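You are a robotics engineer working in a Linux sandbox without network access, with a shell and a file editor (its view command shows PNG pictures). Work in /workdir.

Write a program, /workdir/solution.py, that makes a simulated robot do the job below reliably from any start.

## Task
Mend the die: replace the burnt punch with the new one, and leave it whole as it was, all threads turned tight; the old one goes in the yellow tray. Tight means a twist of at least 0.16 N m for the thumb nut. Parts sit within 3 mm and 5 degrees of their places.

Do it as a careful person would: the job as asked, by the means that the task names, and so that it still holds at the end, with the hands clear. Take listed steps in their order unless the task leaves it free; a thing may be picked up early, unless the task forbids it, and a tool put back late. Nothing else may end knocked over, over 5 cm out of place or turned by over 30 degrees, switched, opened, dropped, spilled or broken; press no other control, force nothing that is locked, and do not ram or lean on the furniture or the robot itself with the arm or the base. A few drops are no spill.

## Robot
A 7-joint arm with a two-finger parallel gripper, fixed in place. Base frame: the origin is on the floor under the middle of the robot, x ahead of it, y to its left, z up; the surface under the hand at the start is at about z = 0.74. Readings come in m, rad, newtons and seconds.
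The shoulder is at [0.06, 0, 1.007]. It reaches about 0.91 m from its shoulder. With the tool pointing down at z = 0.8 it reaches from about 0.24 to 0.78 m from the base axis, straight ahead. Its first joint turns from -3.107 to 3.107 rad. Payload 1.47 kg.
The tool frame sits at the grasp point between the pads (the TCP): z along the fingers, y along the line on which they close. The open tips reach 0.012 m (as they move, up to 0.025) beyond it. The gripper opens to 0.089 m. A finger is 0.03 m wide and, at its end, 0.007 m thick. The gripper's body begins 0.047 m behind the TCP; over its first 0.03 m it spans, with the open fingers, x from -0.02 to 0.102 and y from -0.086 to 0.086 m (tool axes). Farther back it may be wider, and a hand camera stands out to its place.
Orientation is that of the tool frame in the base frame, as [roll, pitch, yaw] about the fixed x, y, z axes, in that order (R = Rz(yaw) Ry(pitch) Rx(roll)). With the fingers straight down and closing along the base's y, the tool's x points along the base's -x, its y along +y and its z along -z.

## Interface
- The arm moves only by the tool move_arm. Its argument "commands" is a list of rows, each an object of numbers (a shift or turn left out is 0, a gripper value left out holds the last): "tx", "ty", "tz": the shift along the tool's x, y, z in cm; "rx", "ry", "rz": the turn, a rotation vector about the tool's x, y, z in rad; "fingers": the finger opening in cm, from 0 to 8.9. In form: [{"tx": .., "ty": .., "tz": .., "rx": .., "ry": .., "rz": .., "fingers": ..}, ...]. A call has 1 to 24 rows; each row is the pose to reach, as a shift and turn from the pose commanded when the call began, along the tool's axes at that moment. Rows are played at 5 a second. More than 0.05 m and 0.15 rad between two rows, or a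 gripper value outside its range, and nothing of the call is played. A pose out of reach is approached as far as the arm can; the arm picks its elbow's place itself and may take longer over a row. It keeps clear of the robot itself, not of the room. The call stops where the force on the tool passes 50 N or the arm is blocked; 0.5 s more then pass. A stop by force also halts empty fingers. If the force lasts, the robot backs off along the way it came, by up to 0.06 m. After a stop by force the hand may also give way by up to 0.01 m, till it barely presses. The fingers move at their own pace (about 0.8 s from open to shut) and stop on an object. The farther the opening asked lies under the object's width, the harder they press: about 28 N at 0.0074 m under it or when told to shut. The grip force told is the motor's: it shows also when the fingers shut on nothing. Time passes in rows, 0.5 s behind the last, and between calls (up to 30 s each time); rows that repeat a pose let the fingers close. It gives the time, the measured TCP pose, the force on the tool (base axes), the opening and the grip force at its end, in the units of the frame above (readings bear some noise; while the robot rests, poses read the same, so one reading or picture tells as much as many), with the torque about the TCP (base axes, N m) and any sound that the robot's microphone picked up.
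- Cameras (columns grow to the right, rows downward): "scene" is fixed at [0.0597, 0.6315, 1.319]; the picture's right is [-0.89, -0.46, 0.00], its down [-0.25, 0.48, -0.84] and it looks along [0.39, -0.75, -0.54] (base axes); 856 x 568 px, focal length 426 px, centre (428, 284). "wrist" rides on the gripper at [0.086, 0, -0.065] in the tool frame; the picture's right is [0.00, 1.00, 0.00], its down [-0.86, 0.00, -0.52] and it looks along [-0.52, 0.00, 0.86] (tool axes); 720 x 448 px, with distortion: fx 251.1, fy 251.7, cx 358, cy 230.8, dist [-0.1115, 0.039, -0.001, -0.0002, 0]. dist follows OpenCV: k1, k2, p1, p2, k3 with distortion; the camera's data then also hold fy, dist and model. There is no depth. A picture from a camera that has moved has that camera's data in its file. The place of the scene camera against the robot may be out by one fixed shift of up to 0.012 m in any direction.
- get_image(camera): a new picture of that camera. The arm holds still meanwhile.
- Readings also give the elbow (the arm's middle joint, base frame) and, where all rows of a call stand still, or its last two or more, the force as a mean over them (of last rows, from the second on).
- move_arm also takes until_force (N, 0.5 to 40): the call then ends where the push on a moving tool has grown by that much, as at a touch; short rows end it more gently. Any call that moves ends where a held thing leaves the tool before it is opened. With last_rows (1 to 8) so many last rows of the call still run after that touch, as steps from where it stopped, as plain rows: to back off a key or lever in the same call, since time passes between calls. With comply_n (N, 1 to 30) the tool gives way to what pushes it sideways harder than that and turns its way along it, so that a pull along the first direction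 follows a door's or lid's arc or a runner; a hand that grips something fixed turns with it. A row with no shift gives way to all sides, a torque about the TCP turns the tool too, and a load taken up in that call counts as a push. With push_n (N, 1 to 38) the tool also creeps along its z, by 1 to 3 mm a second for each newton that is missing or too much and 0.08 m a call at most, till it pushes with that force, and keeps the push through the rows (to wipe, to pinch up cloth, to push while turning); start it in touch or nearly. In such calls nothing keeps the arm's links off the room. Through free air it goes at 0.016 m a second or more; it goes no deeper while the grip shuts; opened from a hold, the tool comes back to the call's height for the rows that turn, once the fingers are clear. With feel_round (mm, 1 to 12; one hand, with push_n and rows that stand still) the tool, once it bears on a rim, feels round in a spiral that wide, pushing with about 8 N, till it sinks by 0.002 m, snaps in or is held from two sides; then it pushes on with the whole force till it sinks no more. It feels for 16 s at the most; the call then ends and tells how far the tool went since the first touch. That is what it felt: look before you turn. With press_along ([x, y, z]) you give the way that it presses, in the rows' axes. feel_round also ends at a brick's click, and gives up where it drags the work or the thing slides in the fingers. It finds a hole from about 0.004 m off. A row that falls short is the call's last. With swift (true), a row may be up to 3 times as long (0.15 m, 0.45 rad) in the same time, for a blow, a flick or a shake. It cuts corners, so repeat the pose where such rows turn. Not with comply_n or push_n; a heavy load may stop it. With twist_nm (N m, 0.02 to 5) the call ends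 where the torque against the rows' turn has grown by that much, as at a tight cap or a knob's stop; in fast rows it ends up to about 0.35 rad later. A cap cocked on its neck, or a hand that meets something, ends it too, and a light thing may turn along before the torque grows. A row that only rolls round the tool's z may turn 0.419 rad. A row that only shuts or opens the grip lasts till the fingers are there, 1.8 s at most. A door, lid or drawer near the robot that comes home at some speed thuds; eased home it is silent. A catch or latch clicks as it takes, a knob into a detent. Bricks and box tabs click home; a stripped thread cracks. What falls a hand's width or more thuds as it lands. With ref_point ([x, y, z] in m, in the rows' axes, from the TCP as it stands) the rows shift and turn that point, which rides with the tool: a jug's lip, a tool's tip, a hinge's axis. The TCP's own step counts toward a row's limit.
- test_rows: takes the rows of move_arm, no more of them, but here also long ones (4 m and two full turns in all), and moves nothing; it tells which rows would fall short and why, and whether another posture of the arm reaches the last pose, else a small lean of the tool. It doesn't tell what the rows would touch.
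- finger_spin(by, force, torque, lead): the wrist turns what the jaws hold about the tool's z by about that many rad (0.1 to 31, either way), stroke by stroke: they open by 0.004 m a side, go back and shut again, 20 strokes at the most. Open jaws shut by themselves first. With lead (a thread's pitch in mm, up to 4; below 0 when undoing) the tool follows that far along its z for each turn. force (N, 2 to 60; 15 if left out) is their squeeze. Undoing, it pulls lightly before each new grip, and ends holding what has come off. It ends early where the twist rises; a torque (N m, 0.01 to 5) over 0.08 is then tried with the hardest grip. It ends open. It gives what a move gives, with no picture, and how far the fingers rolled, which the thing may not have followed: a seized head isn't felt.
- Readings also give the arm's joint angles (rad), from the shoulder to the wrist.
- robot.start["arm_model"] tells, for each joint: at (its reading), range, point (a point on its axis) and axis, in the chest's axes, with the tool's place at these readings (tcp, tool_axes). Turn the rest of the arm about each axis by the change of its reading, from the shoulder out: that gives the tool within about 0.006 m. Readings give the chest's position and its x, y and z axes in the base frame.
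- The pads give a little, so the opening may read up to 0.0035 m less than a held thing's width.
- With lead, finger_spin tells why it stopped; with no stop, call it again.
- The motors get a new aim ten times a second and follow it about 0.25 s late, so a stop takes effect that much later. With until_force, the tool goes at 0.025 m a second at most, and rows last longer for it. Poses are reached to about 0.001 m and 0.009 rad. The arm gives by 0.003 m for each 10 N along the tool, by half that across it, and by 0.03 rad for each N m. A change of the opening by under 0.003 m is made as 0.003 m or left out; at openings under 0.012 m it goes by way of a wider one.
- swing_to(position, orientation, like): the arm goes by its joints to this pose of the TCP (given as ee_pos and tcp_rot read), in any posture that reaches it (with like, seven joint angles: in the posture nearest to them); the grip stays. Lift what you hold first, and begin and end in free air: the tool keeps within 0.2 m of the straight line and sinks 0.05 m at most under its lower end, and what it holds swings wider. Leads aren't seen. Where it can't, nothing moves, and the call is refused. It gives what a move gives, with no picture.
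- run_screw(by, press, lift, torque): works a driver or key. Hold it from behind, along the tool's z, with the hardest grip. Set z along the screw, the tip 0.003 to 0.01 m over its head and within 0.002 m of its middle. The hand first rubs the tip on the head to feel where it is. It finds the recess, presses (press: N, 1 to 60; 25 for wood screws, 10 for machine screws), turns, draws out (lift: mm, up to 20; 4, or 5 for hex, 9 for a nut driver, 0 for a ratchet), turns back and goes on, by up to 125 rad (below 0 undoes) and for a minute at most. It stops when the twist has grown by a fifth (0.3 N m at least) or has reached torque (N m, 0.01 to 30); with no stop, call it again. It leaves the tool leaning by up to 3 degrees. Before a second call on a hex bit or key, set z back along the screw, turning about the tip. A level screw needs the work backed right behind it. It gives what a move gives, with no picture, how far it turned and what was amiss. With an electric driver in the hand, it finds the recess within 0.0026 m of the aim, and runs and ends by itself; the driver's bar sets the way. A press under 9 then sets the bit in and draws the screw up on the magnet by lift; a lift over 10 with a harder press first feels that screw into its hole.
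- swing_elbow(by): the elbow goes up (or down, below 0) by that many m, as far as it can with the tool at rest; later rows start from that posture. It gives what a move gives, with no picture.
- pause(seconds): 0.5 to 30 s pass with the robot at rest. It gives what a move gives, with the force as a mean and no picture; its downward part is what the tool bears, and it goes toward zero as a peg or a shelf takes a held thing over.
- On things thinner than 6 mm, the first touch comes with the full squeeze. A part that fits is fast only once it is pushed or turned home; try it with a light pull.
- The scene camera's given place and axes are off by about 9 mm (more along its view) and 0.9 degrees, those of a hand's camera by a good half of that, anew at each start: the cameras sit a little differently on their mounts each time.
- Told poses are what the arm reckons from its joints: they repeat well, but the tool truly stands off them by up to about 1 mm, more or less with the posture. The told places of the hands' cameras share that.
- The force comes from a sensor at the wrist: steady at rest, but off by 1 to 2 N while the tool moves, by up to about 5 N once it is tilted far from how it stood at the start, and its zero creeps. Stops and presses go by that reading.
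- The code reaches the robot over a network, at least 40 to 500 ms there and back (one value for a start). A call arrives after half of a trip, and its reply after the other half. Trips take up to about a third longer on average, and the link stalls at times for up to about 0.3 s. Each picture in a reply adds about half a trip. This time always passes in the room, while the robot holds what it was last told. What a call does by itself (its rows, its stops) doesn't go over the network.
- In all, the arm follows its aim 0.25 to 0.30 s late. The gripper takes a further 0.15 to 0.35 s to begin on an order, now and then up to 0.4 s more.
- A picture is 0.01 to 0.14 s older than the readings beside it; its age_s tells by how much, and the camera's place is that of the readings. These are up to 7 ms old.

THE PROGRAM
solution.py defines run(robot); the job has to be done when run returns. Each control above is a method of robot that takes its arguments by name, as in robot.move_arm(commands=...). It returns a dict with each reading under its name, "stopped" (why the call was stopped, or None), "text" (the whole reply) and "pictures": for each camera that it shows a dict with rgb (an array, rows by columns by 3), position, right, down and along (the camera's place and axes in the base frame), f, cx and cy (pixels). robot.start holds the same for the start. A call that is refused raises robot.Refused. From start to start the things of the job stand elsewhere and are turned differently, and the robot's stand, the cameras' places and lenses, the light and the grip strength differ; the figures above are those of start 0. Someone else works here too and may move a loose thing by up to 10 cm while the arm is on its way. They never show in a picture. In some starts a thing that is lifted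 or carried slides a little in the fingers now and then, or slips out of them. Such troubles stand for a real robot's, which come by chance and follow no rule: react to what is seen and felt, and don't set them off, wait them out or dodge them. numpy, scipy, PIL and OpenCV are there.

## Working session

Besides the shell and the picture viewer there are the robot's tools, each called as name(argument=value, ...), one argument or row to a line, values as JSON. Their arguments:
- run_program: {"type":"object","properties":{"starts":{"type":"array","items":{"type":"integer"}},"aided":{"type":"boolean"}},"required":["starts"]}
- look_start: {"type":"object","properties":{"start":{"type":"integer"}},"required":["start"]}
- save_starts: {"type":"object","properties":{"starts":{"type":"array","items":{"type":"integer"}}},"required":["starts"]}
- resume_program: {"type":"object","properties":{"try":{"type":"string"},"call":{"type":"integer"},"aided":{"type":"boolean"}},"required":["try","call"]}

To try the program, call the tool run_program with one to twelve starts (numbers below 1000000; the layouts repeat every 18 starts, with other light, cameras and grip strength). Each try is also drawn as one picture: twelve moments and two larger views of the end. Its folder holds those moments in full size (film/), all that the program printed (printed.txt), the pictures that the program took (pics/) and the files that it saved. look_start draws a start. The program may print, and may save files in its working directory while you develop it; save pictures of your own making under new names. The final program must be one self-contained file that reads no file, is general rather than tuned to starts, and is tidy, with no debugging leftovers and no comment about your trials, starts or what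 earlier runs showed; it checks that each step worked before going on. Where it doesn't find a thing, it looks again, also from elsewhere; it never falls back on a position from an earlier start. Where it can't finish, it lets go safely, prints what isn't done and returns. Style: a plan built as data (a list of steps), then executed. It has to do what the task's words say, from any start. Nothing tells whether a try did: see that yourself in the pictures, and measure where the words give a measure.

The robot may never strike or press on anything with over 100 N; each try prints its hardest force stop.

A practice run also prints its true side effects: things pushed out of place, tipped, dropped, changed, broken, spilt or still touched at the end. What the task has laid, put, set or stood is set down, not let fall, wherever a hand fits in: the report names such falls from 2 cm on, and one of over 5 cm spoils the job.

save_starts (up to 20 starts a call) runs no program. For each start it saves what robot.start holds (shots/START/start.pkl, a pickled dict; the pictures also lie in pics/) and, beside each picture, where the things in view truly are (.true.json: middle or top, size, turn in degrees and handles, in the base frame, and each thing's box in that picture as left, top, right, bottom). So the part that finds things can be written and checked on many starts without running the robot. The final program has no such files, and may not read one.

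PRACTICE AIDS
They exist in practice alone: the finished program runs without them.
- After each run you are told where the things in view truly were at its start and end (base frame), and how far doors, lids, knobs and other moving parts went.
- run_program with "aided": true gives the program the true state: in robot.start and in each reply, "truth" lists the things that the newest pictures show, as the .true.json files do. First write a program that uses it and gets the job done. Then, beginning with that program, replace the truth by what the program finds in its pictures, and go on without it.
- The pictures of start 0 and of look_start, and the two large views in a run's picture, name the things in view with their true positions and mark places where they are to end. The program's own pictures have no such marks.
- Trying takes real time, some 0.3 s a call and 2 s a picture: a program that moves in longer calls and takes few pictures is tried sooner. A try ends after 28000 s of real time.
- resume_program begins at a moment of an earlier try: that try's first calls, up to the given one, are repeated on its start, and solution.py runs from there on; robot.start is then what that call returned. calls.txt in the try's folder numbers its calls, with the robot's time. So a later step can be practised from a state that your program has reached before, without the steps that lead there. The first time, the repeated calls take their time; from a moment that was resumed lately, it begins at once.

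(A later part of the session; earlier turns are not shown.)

run_program(
  starts=[54,55,56,57,58,59,60,61,62],
  aided=false,
)

```text
start 54: the program ran to its end; ended at 1151 s after 507 calls; force stops 0; side effects: none; picture: runs/033_start54/film.png
truly, at the start (base frame, m): flange pilot middle [0.601, -0.262, 0.775], turned -135.0 degrees; punch plate middle [0.601, -0.262, 0.832], turned -135.0 degrees; black backing bar middle [0.601, -0.262, 0.862], turned -135.0 degrees; blue top plate middle [0.601, -0.262, 0.874], turned -135.0 degrees; silver punch middle [0.634, -0.229, 0.828], turned -135.0 degrees; new punch middle [0.488, -0.432, 0.769], turned 18.0 degrees; die anvil middle [0.634, -0.229, 0.771], turned -135.0 degrees; die spring middle [0.663, -0.2, 0.797], turned -135.0 degrees; die anvil middle [0.568, -0.294, 0.771], turned -135.0 degrees; die spring middle [0.539, -0.324, 0.797], turned -135.0 degrees; thumb nut middle [0.663, -0.2, 0.891], turned -135.0 degrees; thumb nut middle [0.539, -0.324, 0.891], turned -135.0 degrees; burnt punch middle [0.568, -0.294, 0.828], turned -135.0 degrees; tape measure middle [0.304, -0.276, 0.773], turned -136.0 degrees; green solenoid valve middle [0.258, -0.506, 0.765], turned -133.0 degrees; blue solenoid valve middle [0.208, -0.555, 0.765], turned -138.0 degrees
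truly, at the end (base frame, m): flange pilot middle [0.601, -0.262, 0.775], turned -135.0 degrees; punch plate middle [0.601, -0.262, 0.832], turned -135.0 degrees; black backing bar middle [0.601, -0.262, 0.862], turned -135.0 degrees; blue top plate middle [0.601, -0.262, 0.874], turned -135.0 degrees; die spring middle [0.663, -0.2, 0.797], turned -135.0 degrees; thumb nut middle [0.663, -0.2, 0.891], turned -141.0 degrees; thumb nut middle [0.539, -0.324, 0.891], turned -78.0 degrees; burnt punch middle [0.813, -0.228, 0.773], turned -15.0 degrees; yellow tray top [0.831, -0.213, 0.744], turned -137.0 degrees; yellow tray middle [0.831, -0.213, 0.757], turned -137.0 degrees; leaflet middle [0.647, -0.492, 0.873], turned -132.0 degrees
put the new punch in: the new punch slipped out of the fingers
put the backing bar back: the backing bar slipped out of the fingers
put the backing bar back: the backing bar slipped out of the fingers
put the backing bar back: the backing bar is not where it was
The die is mended.

start 55: the program ran to its end; ended at 1060 s after 433 calls; force stops 0; side effects: none; picture: runs/033_start55/film.png
truly, at the start (base frame, m): flange pilot middle [0.71, 0.04, 0.775], turned -90.0 degrees; punch plate middle [0.71, 0.04, 0.832], turned -90.0 degrees; black backing bar middle [0.71, 0.04, 0.862], turned -90.0 degrees; blue top plate middle [0.71, 0.04, 0.874], turned -90.0 degrees; silver punch middle [0.71, 0.086, 0.828], turned -90.0 degrees; new punch middle [0.783, -0.155, 0.769], turned -48.0 degrees; die anvil middle [0.71, 0.086, 0.771], turned -90.0 degrees; die spring middle [0.71, 0.128, 0.797], turned -90.0 degrees; die anvil middle [0.71, -0.006, 0.771], turned -90.0 degrees; die spring middle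 [0.71, -0.048, 0.797], turned -90.0 degrees; thumb nut middle [0.71, 0.128, 0.891], turned -90.0 degrees; thumb nut middle [0.71, -0.048, 0.891], turned -90.0 degrees; burnt punch middle [0.71, -0.006, 0.828], turned -90.0 degrees; yellow tray top [0.645, 0.259, 0.744], turned -66.0 degrees; tape measure middle [0.51, -0.18, 0.773], turned -91.0 degrees
truly, at the end (base frame, m): flange pilot middle [0.71, 0.04, 0.775], turned -90.0 degrees; punch plate middle [0.71, 0.04, 0.832], turned -90.0 degrees; black backing bar middle [0.71, 0.041, 0.862], turned -90.0 degrees; blue top plate middle [0.711, 0.04, 0.874], turned -90.0 degrees; silver punch middle [0.71, 0.086, 0.828], turned -90.0 degrees; new punch middle [0.71, -0.006, 0.828], turned -93.0 degrees; die anvil middle [0.71, 0.086, 0.771], turned -90.0 degrees; die spring middle [0.71, 0.128, 0.797], turned -90.0 degrees; die anvil middle [0.71, -0.006, 0.771], turned -90.0 degrees; die spring middle [0.71, -0.048, 0.797], turned -90.0 degrees; thumb nut middle [0.71, 0.128, 0.891], turned -111.0 degrees; thumb nut middle [0.71, -0.048, 0.891], turned -33.0 degrees; burnt punch middle [0.646, 0.26, 0.773], turned -16.0 degrees; yellow tray top [0.645, 0.259, 0.744], turned -66.0 degrees; yellow tray middle [0.645, 0.259, 0.757], turned -66.0 degrees
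The die is mended.

start 56: the program ran to its end; ended at 1134 s after 435 calls; force stops 0; side effects: none; picture: runs/033_start56/film.png
truly, at the start (base frame, m): flange pilot middle [0.61, 0.24, 0.775], turned -90.0 degrees; punch plate middle [0.61, 0.24, 0.832], turned -90.0 degrees; black backing bar middle [0.61, 0.24, 0.862], turned -90.0 degrees; blue top plate middle [0.61, 0.24, 0.874], turned -90.0 degrees; silver punch middle [0.61, 0.286, 0.828], turned -90.0 degrees; new punch middle [0.497, -0.005, 0.769], turned -99.0 degrees; die anvil middle [0.61, 0.286, 0.771], turned -90.0 degrees; die spring middle [0.61, 0.328, 0.797], turned -90.0 degrees; die anvil middle [0.61, 0.194, 0.771], turned -90.0 degrees; die spring middle [0.61, 0.152, 0.797], turned -90.0 degrees; thumb nut middle [0.61, 0.328, 0.891], turned -90.0 degrees; thumb nut middle [0.61, 0.152, 0.891], turned -90.0 degrees; burnt punch middle [0.61, 0.194, 0.828], turned -90.0 degrees; yellow tray top [0.598, 0.518, 0.744], turned -64.0 degrees; tape measure middle [0.41, 0.02, 0.773], turned -91.0 degrees; green solenoid valve middle [0.54, -0.175, 0.765], turned -88.0 degrees
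truly, at the end (base frame, m): flange pilot middle [0.61, 0.24, 0.775], turned -90.0 degrees; punch plate middle [0.61, 0.24, 0.832], turned -90.0 degrees; black backing bar middle [0.61, 0.24, 0.862], turned -90.0 degrees; blue top plate middle [0.61, 0.24, 0.874], turned -90.0 degrees; silver punch middle [0.61, 0.286, 0.828], turned -90.0 degrees; new punch middle [0.61, 0.195, 0.828], turned -144.0 degrees; die anvil middle [0.61, 0.286, 0.771], turned -90.0 degrees; die spring middle [0.61, 0.328, 0.797], turned -90.0 degrees; die anvil middle [0.61, 0.194, 0.771], turned -90.0 degrees; die spring middle [0.61, 0.152, 0.797], turned -90.0 degrees; thumb nut middle [0.61, 0.328, 0.891], turned -107.0 degrees; thumb nut middle [0.61, 0.152, 0.891], turned -29.0 degrees; burnt punch middle [0.587, 0.512, 0.773], turned -136.0 degrees; yellow tray top [0.598, 0.518, 0.744], turned -64.0 degrees; yellow tray middle [0.598, 0.518, 0.757], turned -64.0 degrees; leaflet middle [0.85, 0.335, 0.873], turned -84.0 degrees
The die is mended.

start 57: the program ran to its end; ended at 1112 s after 472 calls; force stops 0; side effects: none; picture: runs/033_start57/film.png
truly, at the start (base frame, m): flange pilot middle [0.66, 0.19, 0.775], turned -90.0 degrees; punch plate middle [0.66, 0.19, 0.832], turned -90.0 degrees; black backing bar middle [0.66, 0.19, 0.862], turned -90.0 degrees; blue top plate middle [0.66, 0.19, 0.874], turned -90.0 degrees; silver punch middle [0.66, 0.236, 0.828], turned -90.0 degrees; new punch middle [0.539, -0.019, 0.769], turned -37.0 degrees; die anvil middle [0.66, 0.236, 0.771], turned -90.0 degrees; die spring middle [0.66, 0.278, 0.797], turned -90.0 degrees; die anvil middle [0.66, 0.144, 0.771], turned -90.0 degrees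; die spring middle [0.66, 0.102, 0.797], turned -90.0 degrees; thumb nut middle [0.66, 0.278, 0.891], turned -90.0 degrees; thumb nut middle [0.66, 0.102, 0.891], turned -90.0 degrees; burnt punch middle [0.66, 0.144, 0.828], turned -90.0 degrees; yellow tray top [0.598, 0.428, 0.744], turned -97.0 degrees; tape measure middle [0.46, -0.03, 0.773], turned -91.0 degrees; green solenoid valve middle [0.59, -0.225, 0.765], turned -88.0 degrees
truly, at the end (base frame, m): flange pilot middle [0.66, 0.19, 0.775], turned -90.0 degrees; punch plate middle [0.66, 0.19, 0.832], turned -90.0 degrees; black backing bar middle [0.661, 0.191, 0.862], turned -90.0 degrees; blue top plate middle [0.661, 0.19, 0.874], turned -90.0 degrees; silver punch middle [0.66, 0.236, 0.828], turned -90.0 degrees; new punch middle [0.661, 0.145, 0.828], turned -37.0 degrees; die anvil middle [0.66, 0.236, 0.771], turned -90.0 degrees; die spring middle [0.66, 0.278, 0.797], turned -90.0 degrees; die anvil middle [0.66, 0.144, 0.771], turned -90.0 degrees; die spring middle [0.66, 0.102, 0.797], turned -90.0 degrees; thumb nut middle [0.66, 0.278, 0.891], turned -110.0 degrees; thumb nut middle [0.66, 0.102, 0.891], turned -77.0 degrees; burnt punch middle [0.599, 0.427, 0.773], turned -73.0 degrees; yellow tray top [0.598, 0.428, 0.744], turned -97.0 degrees; yellow tray middle [0.598, 0.428, 0.757], turned -97.0 degrees; leaflet middle [0.904, 0.294, 0.873], turned -91.0 degrees
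take off the top plate: the top plate slipped out of the fingers
put the backing bar back: the backing bar is not where it was
put the backing bar back: the backing bar slipped out of the fingers
The die is mended.

start 58: the program ran to its end; ended at 938 s after 432 calls; force stops 0; side effects: none; picture: runs/033_start58/film.png
truly, at the start (base frame, m): flange pilot middle [0.71, 0.04, 0.775], turned -90.0 degrees; punch plate middle [0.71, 0.04, 0.832], turned -90.0 degrees; black backing bar middle [0.71, 0.04, 0.862], turned -90.0 degrees; blue top plate middle [0.71, 0.04, 0.874], turned -90.0 degrees; silver punch middle [0.71, 0.086, 0.828], turned -90.0 degrees; new punch middle [0.592, -0.16, 0.769], turned 72.0 degrees; die anvil middle [0.71, 0.086, 0.771], turned -90.0 degrees; die spring middle [0.71, 0.128, 0.797], turned -90.0 degrees; die anvil middle [0.71, -0.006, 0.771], turned -90.0 degrees; die spring middle [0.71, -0.048, 0.797], turned -90.0 degrees; thumb nut middle [0.71, 0.128, 0.891], turned -90.0 degrees; thumb nut middle [0.71, -0.048, 0.891], turned -90.0 degrees; burnt punch middle [0.71, -0.006, 0.828], turned -90.0 degrees; yellow tray top [0.749, 0.286, 0.744], turned -116.0 degrees; tape measure middle [0.51, -0.18, 0.773], turned -91.0 degrees
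truly, at the end (base frame, m): flange pilot middle [0.71, 0.04, 0.775], turned -90.0 degrees; punch plate middle [0.71, 0.04, 0.832], turned -90.0 degrees; black backing bar middle [0.71, 0.041, 0.862], turned -90.0 degrees; blue top plate middle [0.71, 0.04, 0.874], turned -90.0 degrees; silver punch middle [0.71, 0.086, 0.828], turned -90.0 degrees; new punch middle [0.71, -0.005, 0.828], turned 73.0 degrees; die anvil middle [0.71, 0.086, 0.771], turned -90.0 degrees; die spring middle [0.71, 0.128, 0.797], turned -90.0 degrees; die anvil middle [0.71, -0.006, 0.771], turned -90.0 degrees; die spring middle [0.71, -0.048, 0.797], turned -90.0 degrees; thumb nut middle [0.71, 0.128, 0.891], turned -112.0 degrees; thumb nut middle [0.71, -0.048, 0.891], turned -97.0 degrees; burnt punch middle [0.739, 0.263, 0.773], turned -12.0 degrees; yellow tray top [0.749, 0.286, 0.744], turned -116.0 degrees; yellow tray middle [0.749, 0.286, 0.757], turned -116.0 degrees
The die is mended.

start 59: the program ran to its end; ended at 1077 s after 458 calls; force stops 0; side effects: none; picture: runs/033_start59/film.png
truly, at the start (base frame, m): flange pilot middle [0.601, -0.403, 0.775], turned -135.0 degrees; punch plate middle [0.601, -0.403, 0.832], turned -135.0 degrees; black backing bar middle [0.601, -0.403, 0.862], turned -135.0 degrees; blue top plate middle [0.601, -0.403, 0.874], turned -135.0 degrees; silver punch middle [0.633, -0.371, 0.828], turned -135.0 degrees; new punch middle [0.546, -0.592, 0.769], turned 6.0 degrees; die anvil middle [0.633, -0.371, 0.771], turned -135.0 degrees; die spring middle [0.663, -0.341, 0.797], turned -135.0 degrees; die anvil middle [0.568, -0.436, 0.771], turned -135.0 degrees; die spring middle [0.539, -0.465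, 0.797], turned -135.0 degrees; thumb nut middle [0.663, -0.341, 0.891], turned -135.0 degrees; thumb nut middle [0.539, -0.465, 0.891], turned -135.0 degrees; burnt punch middle [0.568, -0.436, 0.828], turned -135.0 degrees; yellow tray top [0.726, -0.206, 0.744], turned -128.0 degrees; ear defenders middle [0.446, 0.502, 1.001], turned -45.0 degrees
truly, at the end (base frame, m): punch plate middle [0.601, -0.403, 0.832], turned -135.0 degrees; black backing bar middle [0.601, -0.403, 0.862], turned -135.0 degrees; blue top plate middle [0.602, -0.403, 0.874], turned -135.0 degrees; die spring middle [0.663, -0.341, 0.797], turned -135.0 degrees; thumb nut middle [0.663, -0.341, 0.891], turned -164.0 degrees; thumb nut middle [0.539, -0.465, 0.891], turned -73.0 degrees; burnt punch middle [0.727, -0.207, 0.773], turned -128.0 degrees; yellow tray top [0.726, -0.206, 0.744], turned -128.0 degrees; yellow tray middle [0.726, -0.206, 0.757], turned -128.0 degrees
put the backing bar back: the backing bar is not where it was
The die is mended.

start 60: the program ran to its end; ended at 1051 s after 431 calls; force stops 0; side effects: none; picture: runs/033_start60/film.png
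truly, at the start (base frame, m): flange pilot middle [0.601, -0.403, 0.775], turned -135.0 degrees; punch plate middle [0.601, -0.403, 0.832], turned -135.0 degrees; black backing bar middle [0.601, -0.403, 0.862], turned -135.0 degrees; blue top plate middle [0.601, -0.403, 0.874], turned -135.0 degrees; silver punch middle [0.633, -0.371, 0.828], turned -135.0 degrees; new punch middle [0.471, -0.408, 0.769], turned 11.0 degrees; die anvil middle [0.633, -0.371, 0.771], turned -135.0 degrees; die spring middle [0.663, -0.341, 0.797], turned -135.0 degrees; die anvil middle [0.568, -0.436, 0.771], turned -135.0 degrees; die spring middle [0.539, -0.465, 0.797], turned -135.0 degrees; thumb nut middle [0.663, -0.341, 0.891], turned -135.0 degrees; thumb nut middle [0.539, -0.465, 0.891], turned -135.0 degrees; burnt punch middle [0.568, -0.436, 0.828], turned -135.0 degrees; yellow tray top [0.827, -0.279, 0.744], turned -137.0 degrees
truly, at the end (base frame, m): flange pilot middle [0.601, -0.403, 0.775], turned -135.0 degrees; punch plate middle [0.601, -0.403, 0.832], turned -135.0 degrees; black backing bar middle [0.601, -0.404, 0.862], turned -135.0 degrees; blue top plate middle [0.601, -0.404, 0.874], turned -135.0 degrees; silver punch middle [0.634, -0.371, 0.828], turned -135.0 degrees; new punch middle [0.569, -0.436, 0.828], turned -34.0 degrees; die anvil middle [0.633, -0.371, 0.771], turned -135.0 degrees; die spring middle [0.663, -0.341, 0.797], turned -135.0 degrees; die anvil middle [0.568, -0.436, 0.771], turned -135.0 degrees; die spring middle [0.539, -0.465, 0.797], turned -135.0 degrees; thumb nut middle [0.663, -0.341, 0.891], turned 106.0 degrees; thumb nut middle [0.539, -0.465, 0.891], turned -93.0 degrees; burnt punch middle [0.82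, -0.27, 0.773], turned -20.0 degrees; yellow tray middle [0.827, -0.279, 0.757], turned -137.0 degrees; leaflet middle [0.847, -0.542, 0.873], turned -135.0 degrees
The die is mended.

start 61: the program ran to its end; ended at 948 s after 427 calls; force stops 0; side effects: none; picture: runs/033_start61/film.png
truly, at the start (base frame, m): flange pilot middle [0.66, 0.14, 0.775], turned -90.0 degrees; punch plate middle [0.66, 0.14, 0.832], turned -90.0 degrees; black backing bar middle [0.66, 0.14, 0.862], turned -90.0 degrees; blue top plate middle [0.66, 0.14, 0.874], turned -90.0 degrees; silver punch middle [0.66, 0.186, 0.828], turned -90.0 degrees; new punch middle [0.549, -0.085, 0.769], turned 109.0 degrees; die anvil middle [0.66, 0.186, 0.771], turned -90.0 degrees; die spring middle [0.66, 0.228, 0.797], turned -90.0 degrees; die anvil middle [0.66, 0.094, 0.771], turned -90.0 degrees; die spring middle [0.66, 0.052, 0.797], turned -90.0 degrees; thumb nut middle [0.66, 0.228, 0.891], turned -90.0 degrees; thumb nut middle [0.66, 0.052, 0.891], turned -90.0 degrees; burnt punch middle [0.66, 0.094, 0.828], turned -90.0 degrees; yellow tray top [0.691, 0.388, 0.744], turned -92.0 degrees
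truly, at the end (base frame, m): flange pilot middle [0.66, 0.14, 0.775], turned -90.0 degrees; punch plate middle [0.66, 0.14, 0.832], turned -90.0 degrees; black backing bar middle [0.66, 0.14, 0.862], turned -90.0 degrees; blue top plate middle [0.66, 0.14, 0.874], turned -90.0 degrees; silver punch middle [0.66, 0.186, 0.828], turned -90.0 degrees; new punch middle [0.66, 0.095, 0.828], turned -161.0 degrees; die anvil middle [0.66, 0.186, 0.771], turned -90.0 degrees; die spring middle [0.66, 0.228, 0.797], turned -90.0 degrees; die anvil middle [0.66, 0.094, 0.771], turned -90.0 degrees; die spring middle [0.66, 0.052, 0.797], turned -90.0 degrees; thumb nut middle [0.66, 0.228, 0.891], turned -101.0 degrees; thumb nut middle [0.66, 0.052, 0.891], turned -109.0 degrees; burnt punch middle [0.678, 0.388, 0.773], turned -114.0 degrees; yellow tray top [0.691, 0.388, 0.744], turned -92.0 degrees; yellow tray middle [0.691, 0.388, 0.757], turned -92.0 degrees; leaflet middle [0.884, 0.111, 0.873], turned -86.0 degrees
The die is mended.

start 62: the program ran to its end; ended at 1006 s after 428 calls; force stops 0; side effects: none; picture: runs/033_start62/film.png
truly, at the start (base frame, m): flange pilot middle [0.495, -0.368, 0.775], turned -135.0 degrees; punch plate middle [0.495, -0.368, 0.832], turned -135.0 degrees; black backing bar middle [0.495, -0.368, 0.862], turned -135.0 degrees; blue top plate middle [0.495, -0.368, 0.874], turned -135.0 degrees; silver punch middle [0.527, -0.335, 0.828], turned -135.0 degrees; new punch middle [0.533, -0.507, 0.769], turned -134.0 degrees; die anvil middle [0.527, -0.335, 0.771], turned -135.0 degrees; die spring middle [0.557, -0.306, 0.797], turned -135.0 degrees; die anvil middle [0.462, -0.4,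 0.771], turned -135.0 degrees; die spring middle [0.433, -0.43, 0.797], turned -135.0 degrees; thumb nut middle [0.557, -0.306, 0.891], turned -135.0 degrees; thumb nut middle [0.433, -0.43, 0.891], turned -135.0 degrees; burnt punch middle [0.462, -0.4, 0.828], turned -135.0 degrees; yellow tray top [0.68, -0.202, 0.744], turned -151.0 degrees; tape measure middle [0.198, -0.382, 0.773], turned -136.0 degrees; yellow tray middle [0.68, -0.202, 0.757], turned -151.0 degrees
truly, at the end (base frame, m): flange pilot middle [0.495, -0.368, 0.775], turned -135.0 degrees; punch plate middle [0.495, -0.368, 0.832], turned -135.0 degrees; black backing bar middle [0.495, -0.368, 0.862], turned -135.0 degrees; blue top plate middle [0.496, -0.368, 0.874], turned -135.0 degrees; silver punch middle [0.527, -0.335, 0.828], turned -135.0 degrees; new punch middle [0.463, -0.401, 0.828], turned -44.0 degrees; die anvil middle [0.527, -0.335, 0.771], turned -135.0 degrees; die spring middle [0.557, -0.306, 0.797], turned -135.0 degrees; die anvil middle [0.462, -0.4, 0.771], turned -135.0 degrees; die spring middle [0.433, -0.43, 0.797], turned -135.0 degrees; thumb nut middle [0.557, -0.306, 0.891], turned -144.0 degrees; thumb nut middle [0.433, -0.43, 0.891], turned -72.0 degrees; burnt punch middle [0.68, -0.202, 0.773], turned -129.0 degrees; yellow tray top [0.68, -0.202, 0.744], turned -151.0 degrees; yellow tray middle [0.68, -0.202, 0.757], turned -151.0 degrees
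The die is mended.
```

View /workdir/runs/033_start54/film.png

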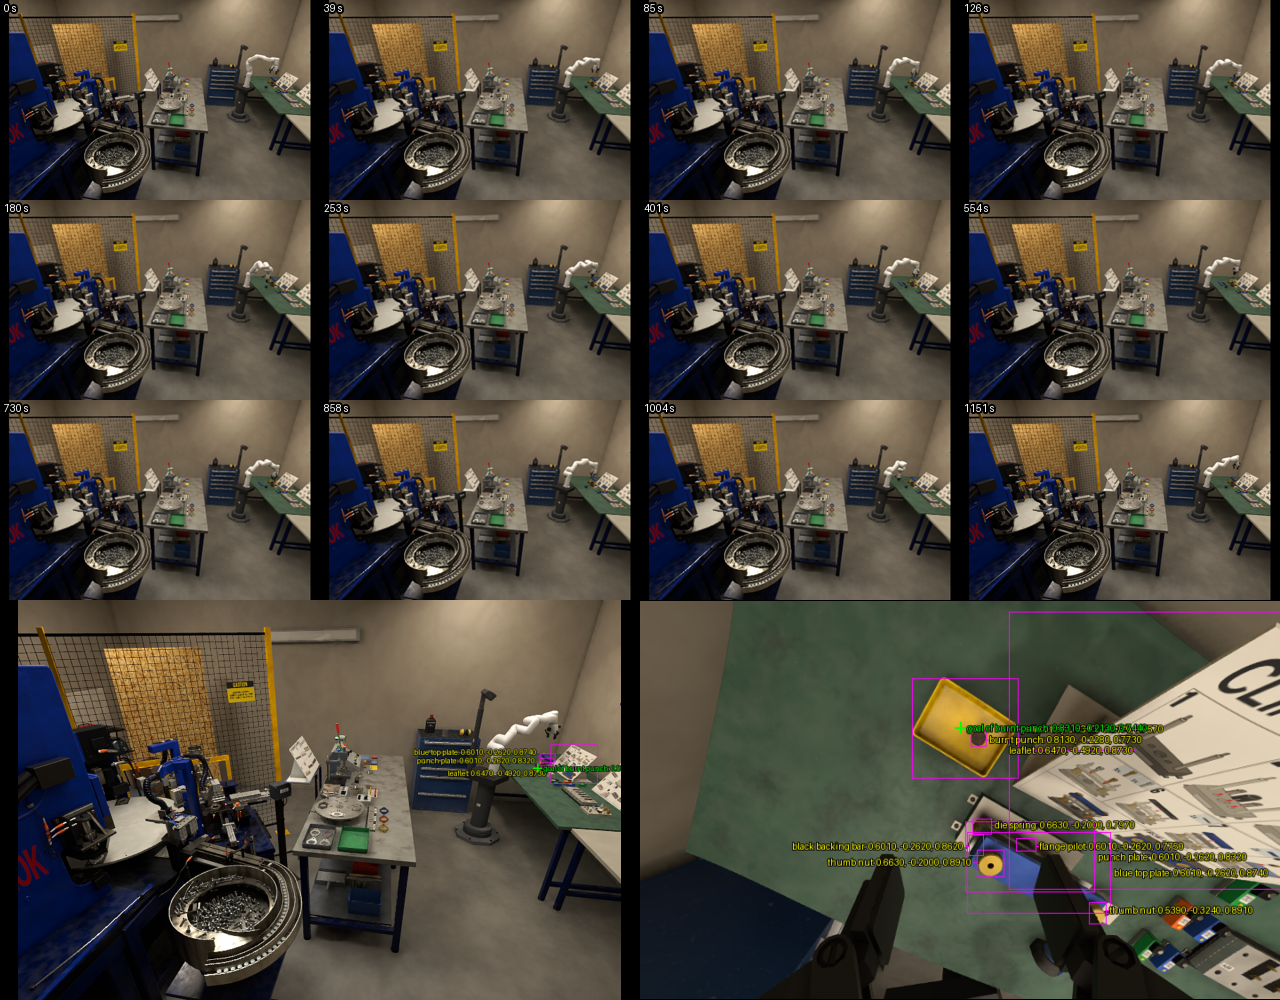

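View /workdir/runs/033_start59/film.png

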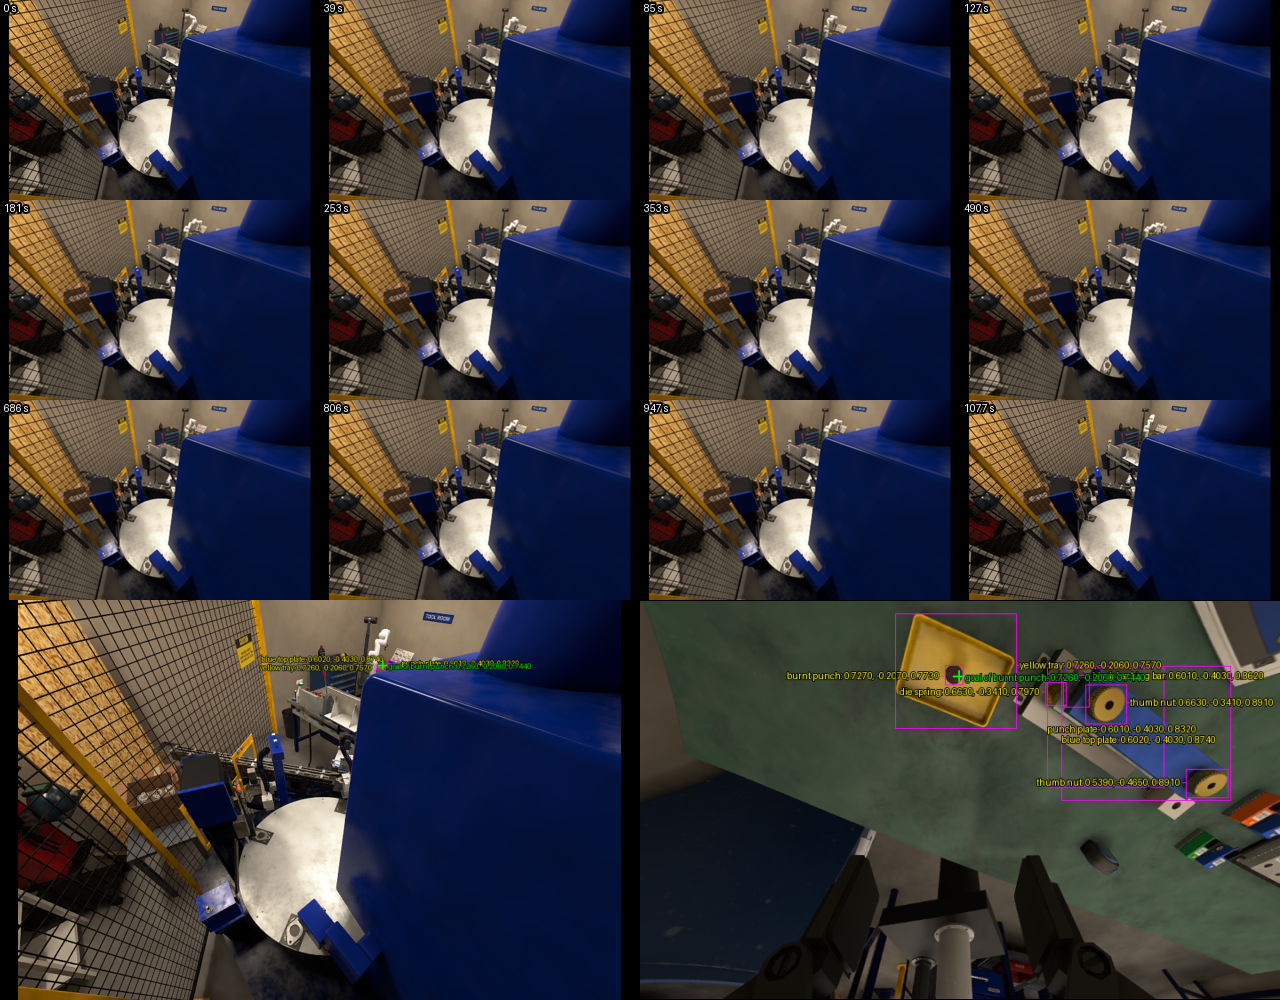

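```bash
cd /workdir; ls runs/033_start54 runs/033_start54/film; ls runs/033_start54/pics | tail -30; tail -30 runs/033_start54/calls.txt
```

```text
runs/033_start54:
calls.txt
film
film.png
pics
printed.txt
solution.py

runs/033_start54/film:
00_0s.png
01_39s.png
02_85s.png
03_126s.png
04_180s.png
05_253s.png
06_401s.png
07_554s.png
08_730s.png
09_858s.png
10_1004s.png
11_1151s.png
366_wrist.json
366_wrist.png
386_wrist.json
386_wrist.png
388_wrist.json
388_wrist.png
393_wrist.json
393_wrist.png
396_wrist.json
396_wrist.png
415_wrist.json
415_wrist.png
417_wrist.json
417_wrist.png
421_wrist.json
421_wrist.png
424_wrist.json
424_wrist.png
488_wrist.json
488_wrist.png
490_wrist.json
490_wrist.png
494_wrist.json
494_wrist.png
497_wrist.json
497_wrist.png
561_wrist.json
561_wrist.png
563_wrist.json
563_wrist.png
478 1089.4 s move_arm
479 1090.9 s move_arm
480 1094.2 s move_arm
481 1095.8 s move_arm
482 1101.9 s move_arm
483 1103.4 s move_arm
484 1105.8 s move_arm
485 1107.3 s move_arm
486 1114.2 s move_arm
487 1115.6 s move_arm
488 1118.1 s move_arm
489 1119.8 s move_arm
490 1123.1 s move_arm
491 1124.5 s move_arm
492 1126.2 s move_arm
493 1127.7 s move_arm
494 1129.1 s move_arm
495 1130.6 s move_arm
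496 1132.1 s move_arm
497 1133.7 s move_arm
498 1135.0 s move_arm
499 1137.7 s move_arm
500 1139.0 s move_arm
501 1141.7 s move_arm
502 1143.0 s move_arm
503 1146.3 s move_arm
504 1146.5 s get_image
505 1148.5 s move_arm
506 1148.7 s get_image
507 1150.8 s move_arm
```

```bash
cd /workdir; ls runs/033_start54/pics/*wrist.png | xargs -n1 basename | tr '\n' ' '; echo; ls runs/033_start59/pics/*wrist.png | xargs -n1 basename | tr '\n' ' '
python - <<'E'
from PIL import Image, ImageDraw
import glob
for s in (54,59):
    fs=sorted(glob.glob(f'runs/033_start{s}/pics/*wrist.png'))[-22:-10]
    W=Image.new('RGB',(480*4,299*3))
    for i,f in enumerate(fs):
        im=Image.open(f).convert('RGB').resize((480,299)); ImageDraw.Draw(im).text((4,4),f.split('/')[-1],fill='white')
        W.paste(im,(480*(i%4),299*(i//4)))
    W.save(f'v/check_{s}.png')
E
```

```text
000_wrist.png 004_wrist.png 013_wrist.png 017_wrist.png 019_wrist.png 022_wrist.png 024_wrist.png 027_wrist.png 030_wrist.png 036_wrist.png 038_wrist.png 041_wrist.png 045_wrist.png 049_wrist.png 051_wrist.png 121_wrist.png 183_wrist.png 201_wrist.png 220_wrist.png 222_wrist.png 224_wrist.png 239_wrist.png 246_wrist.png 248_wrist.png 250_wrist.png 253_wrist.png 256_wrist.png 259_wrist.png 266_wrist.png 268_wrist.png 271_wrist.png 276_wrist.png 293_wrist.png 295_wrist.png 317_wrist.png 319_wrist.png 322_wrist.png 325_wrist.png 331_wrist.png 333_wrist.png 336_wrist.png 339_wrist.png 346_wrist.png 348_wrist.png 351_wrist.png 354_wrist.png 357_wrist.png 360_wrist.png 363_wrist.png 366_wrist.png 386_wrist.png 388_wrist.png 393_wrist.png 396_wrist.png 415_wrist.png 417_wrist.png 421_wrist.png 424_wrist.png 488_wrist.png 490_wrist.png 494_wrist.png 497_wrist.png 561_wrist.png 563_wrist.png 
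000_wrist.png 007_wrist.png 019_wrist.png 022_wrist.png 025_wrist.png 027_wrist.png 029_wrist.png 032_wrist.png 035_wrist.png 041_wrist.png 043_wrist.png 046_wrist.png 050_wrist.png 053_wrist.png 055_wrist.png 058_wrist.png 060_wrist.png 063_wrist.png 130_wrist.png 192_wrist.png 211_wrist.png 230_wrist.png 232_wrist.png 234_wrist.png 246_wrist.png 254_wrist.png 256_wrist.png 258_wrist.png 260_wrist.png 263_wrist.png 267_wrist.png 286_wrist.png 288_wrist.png 292_wrist.png 295_wrist.png 297_wrist.png 299_wrist.png 310_wrist.png 312_wrist.png 316_wrist.png 319_wrist.png 337_wrist.png 339_wrist.png 342_wrist.png 346_wrist.png 365_wrist.png 367_wrist.png 371_wrist.png 374_wrist.png 439_wrist.png 441_wrist.png 445_wrist.png 448_wrist.png 511_wrist.png 513_wrist.png 
```

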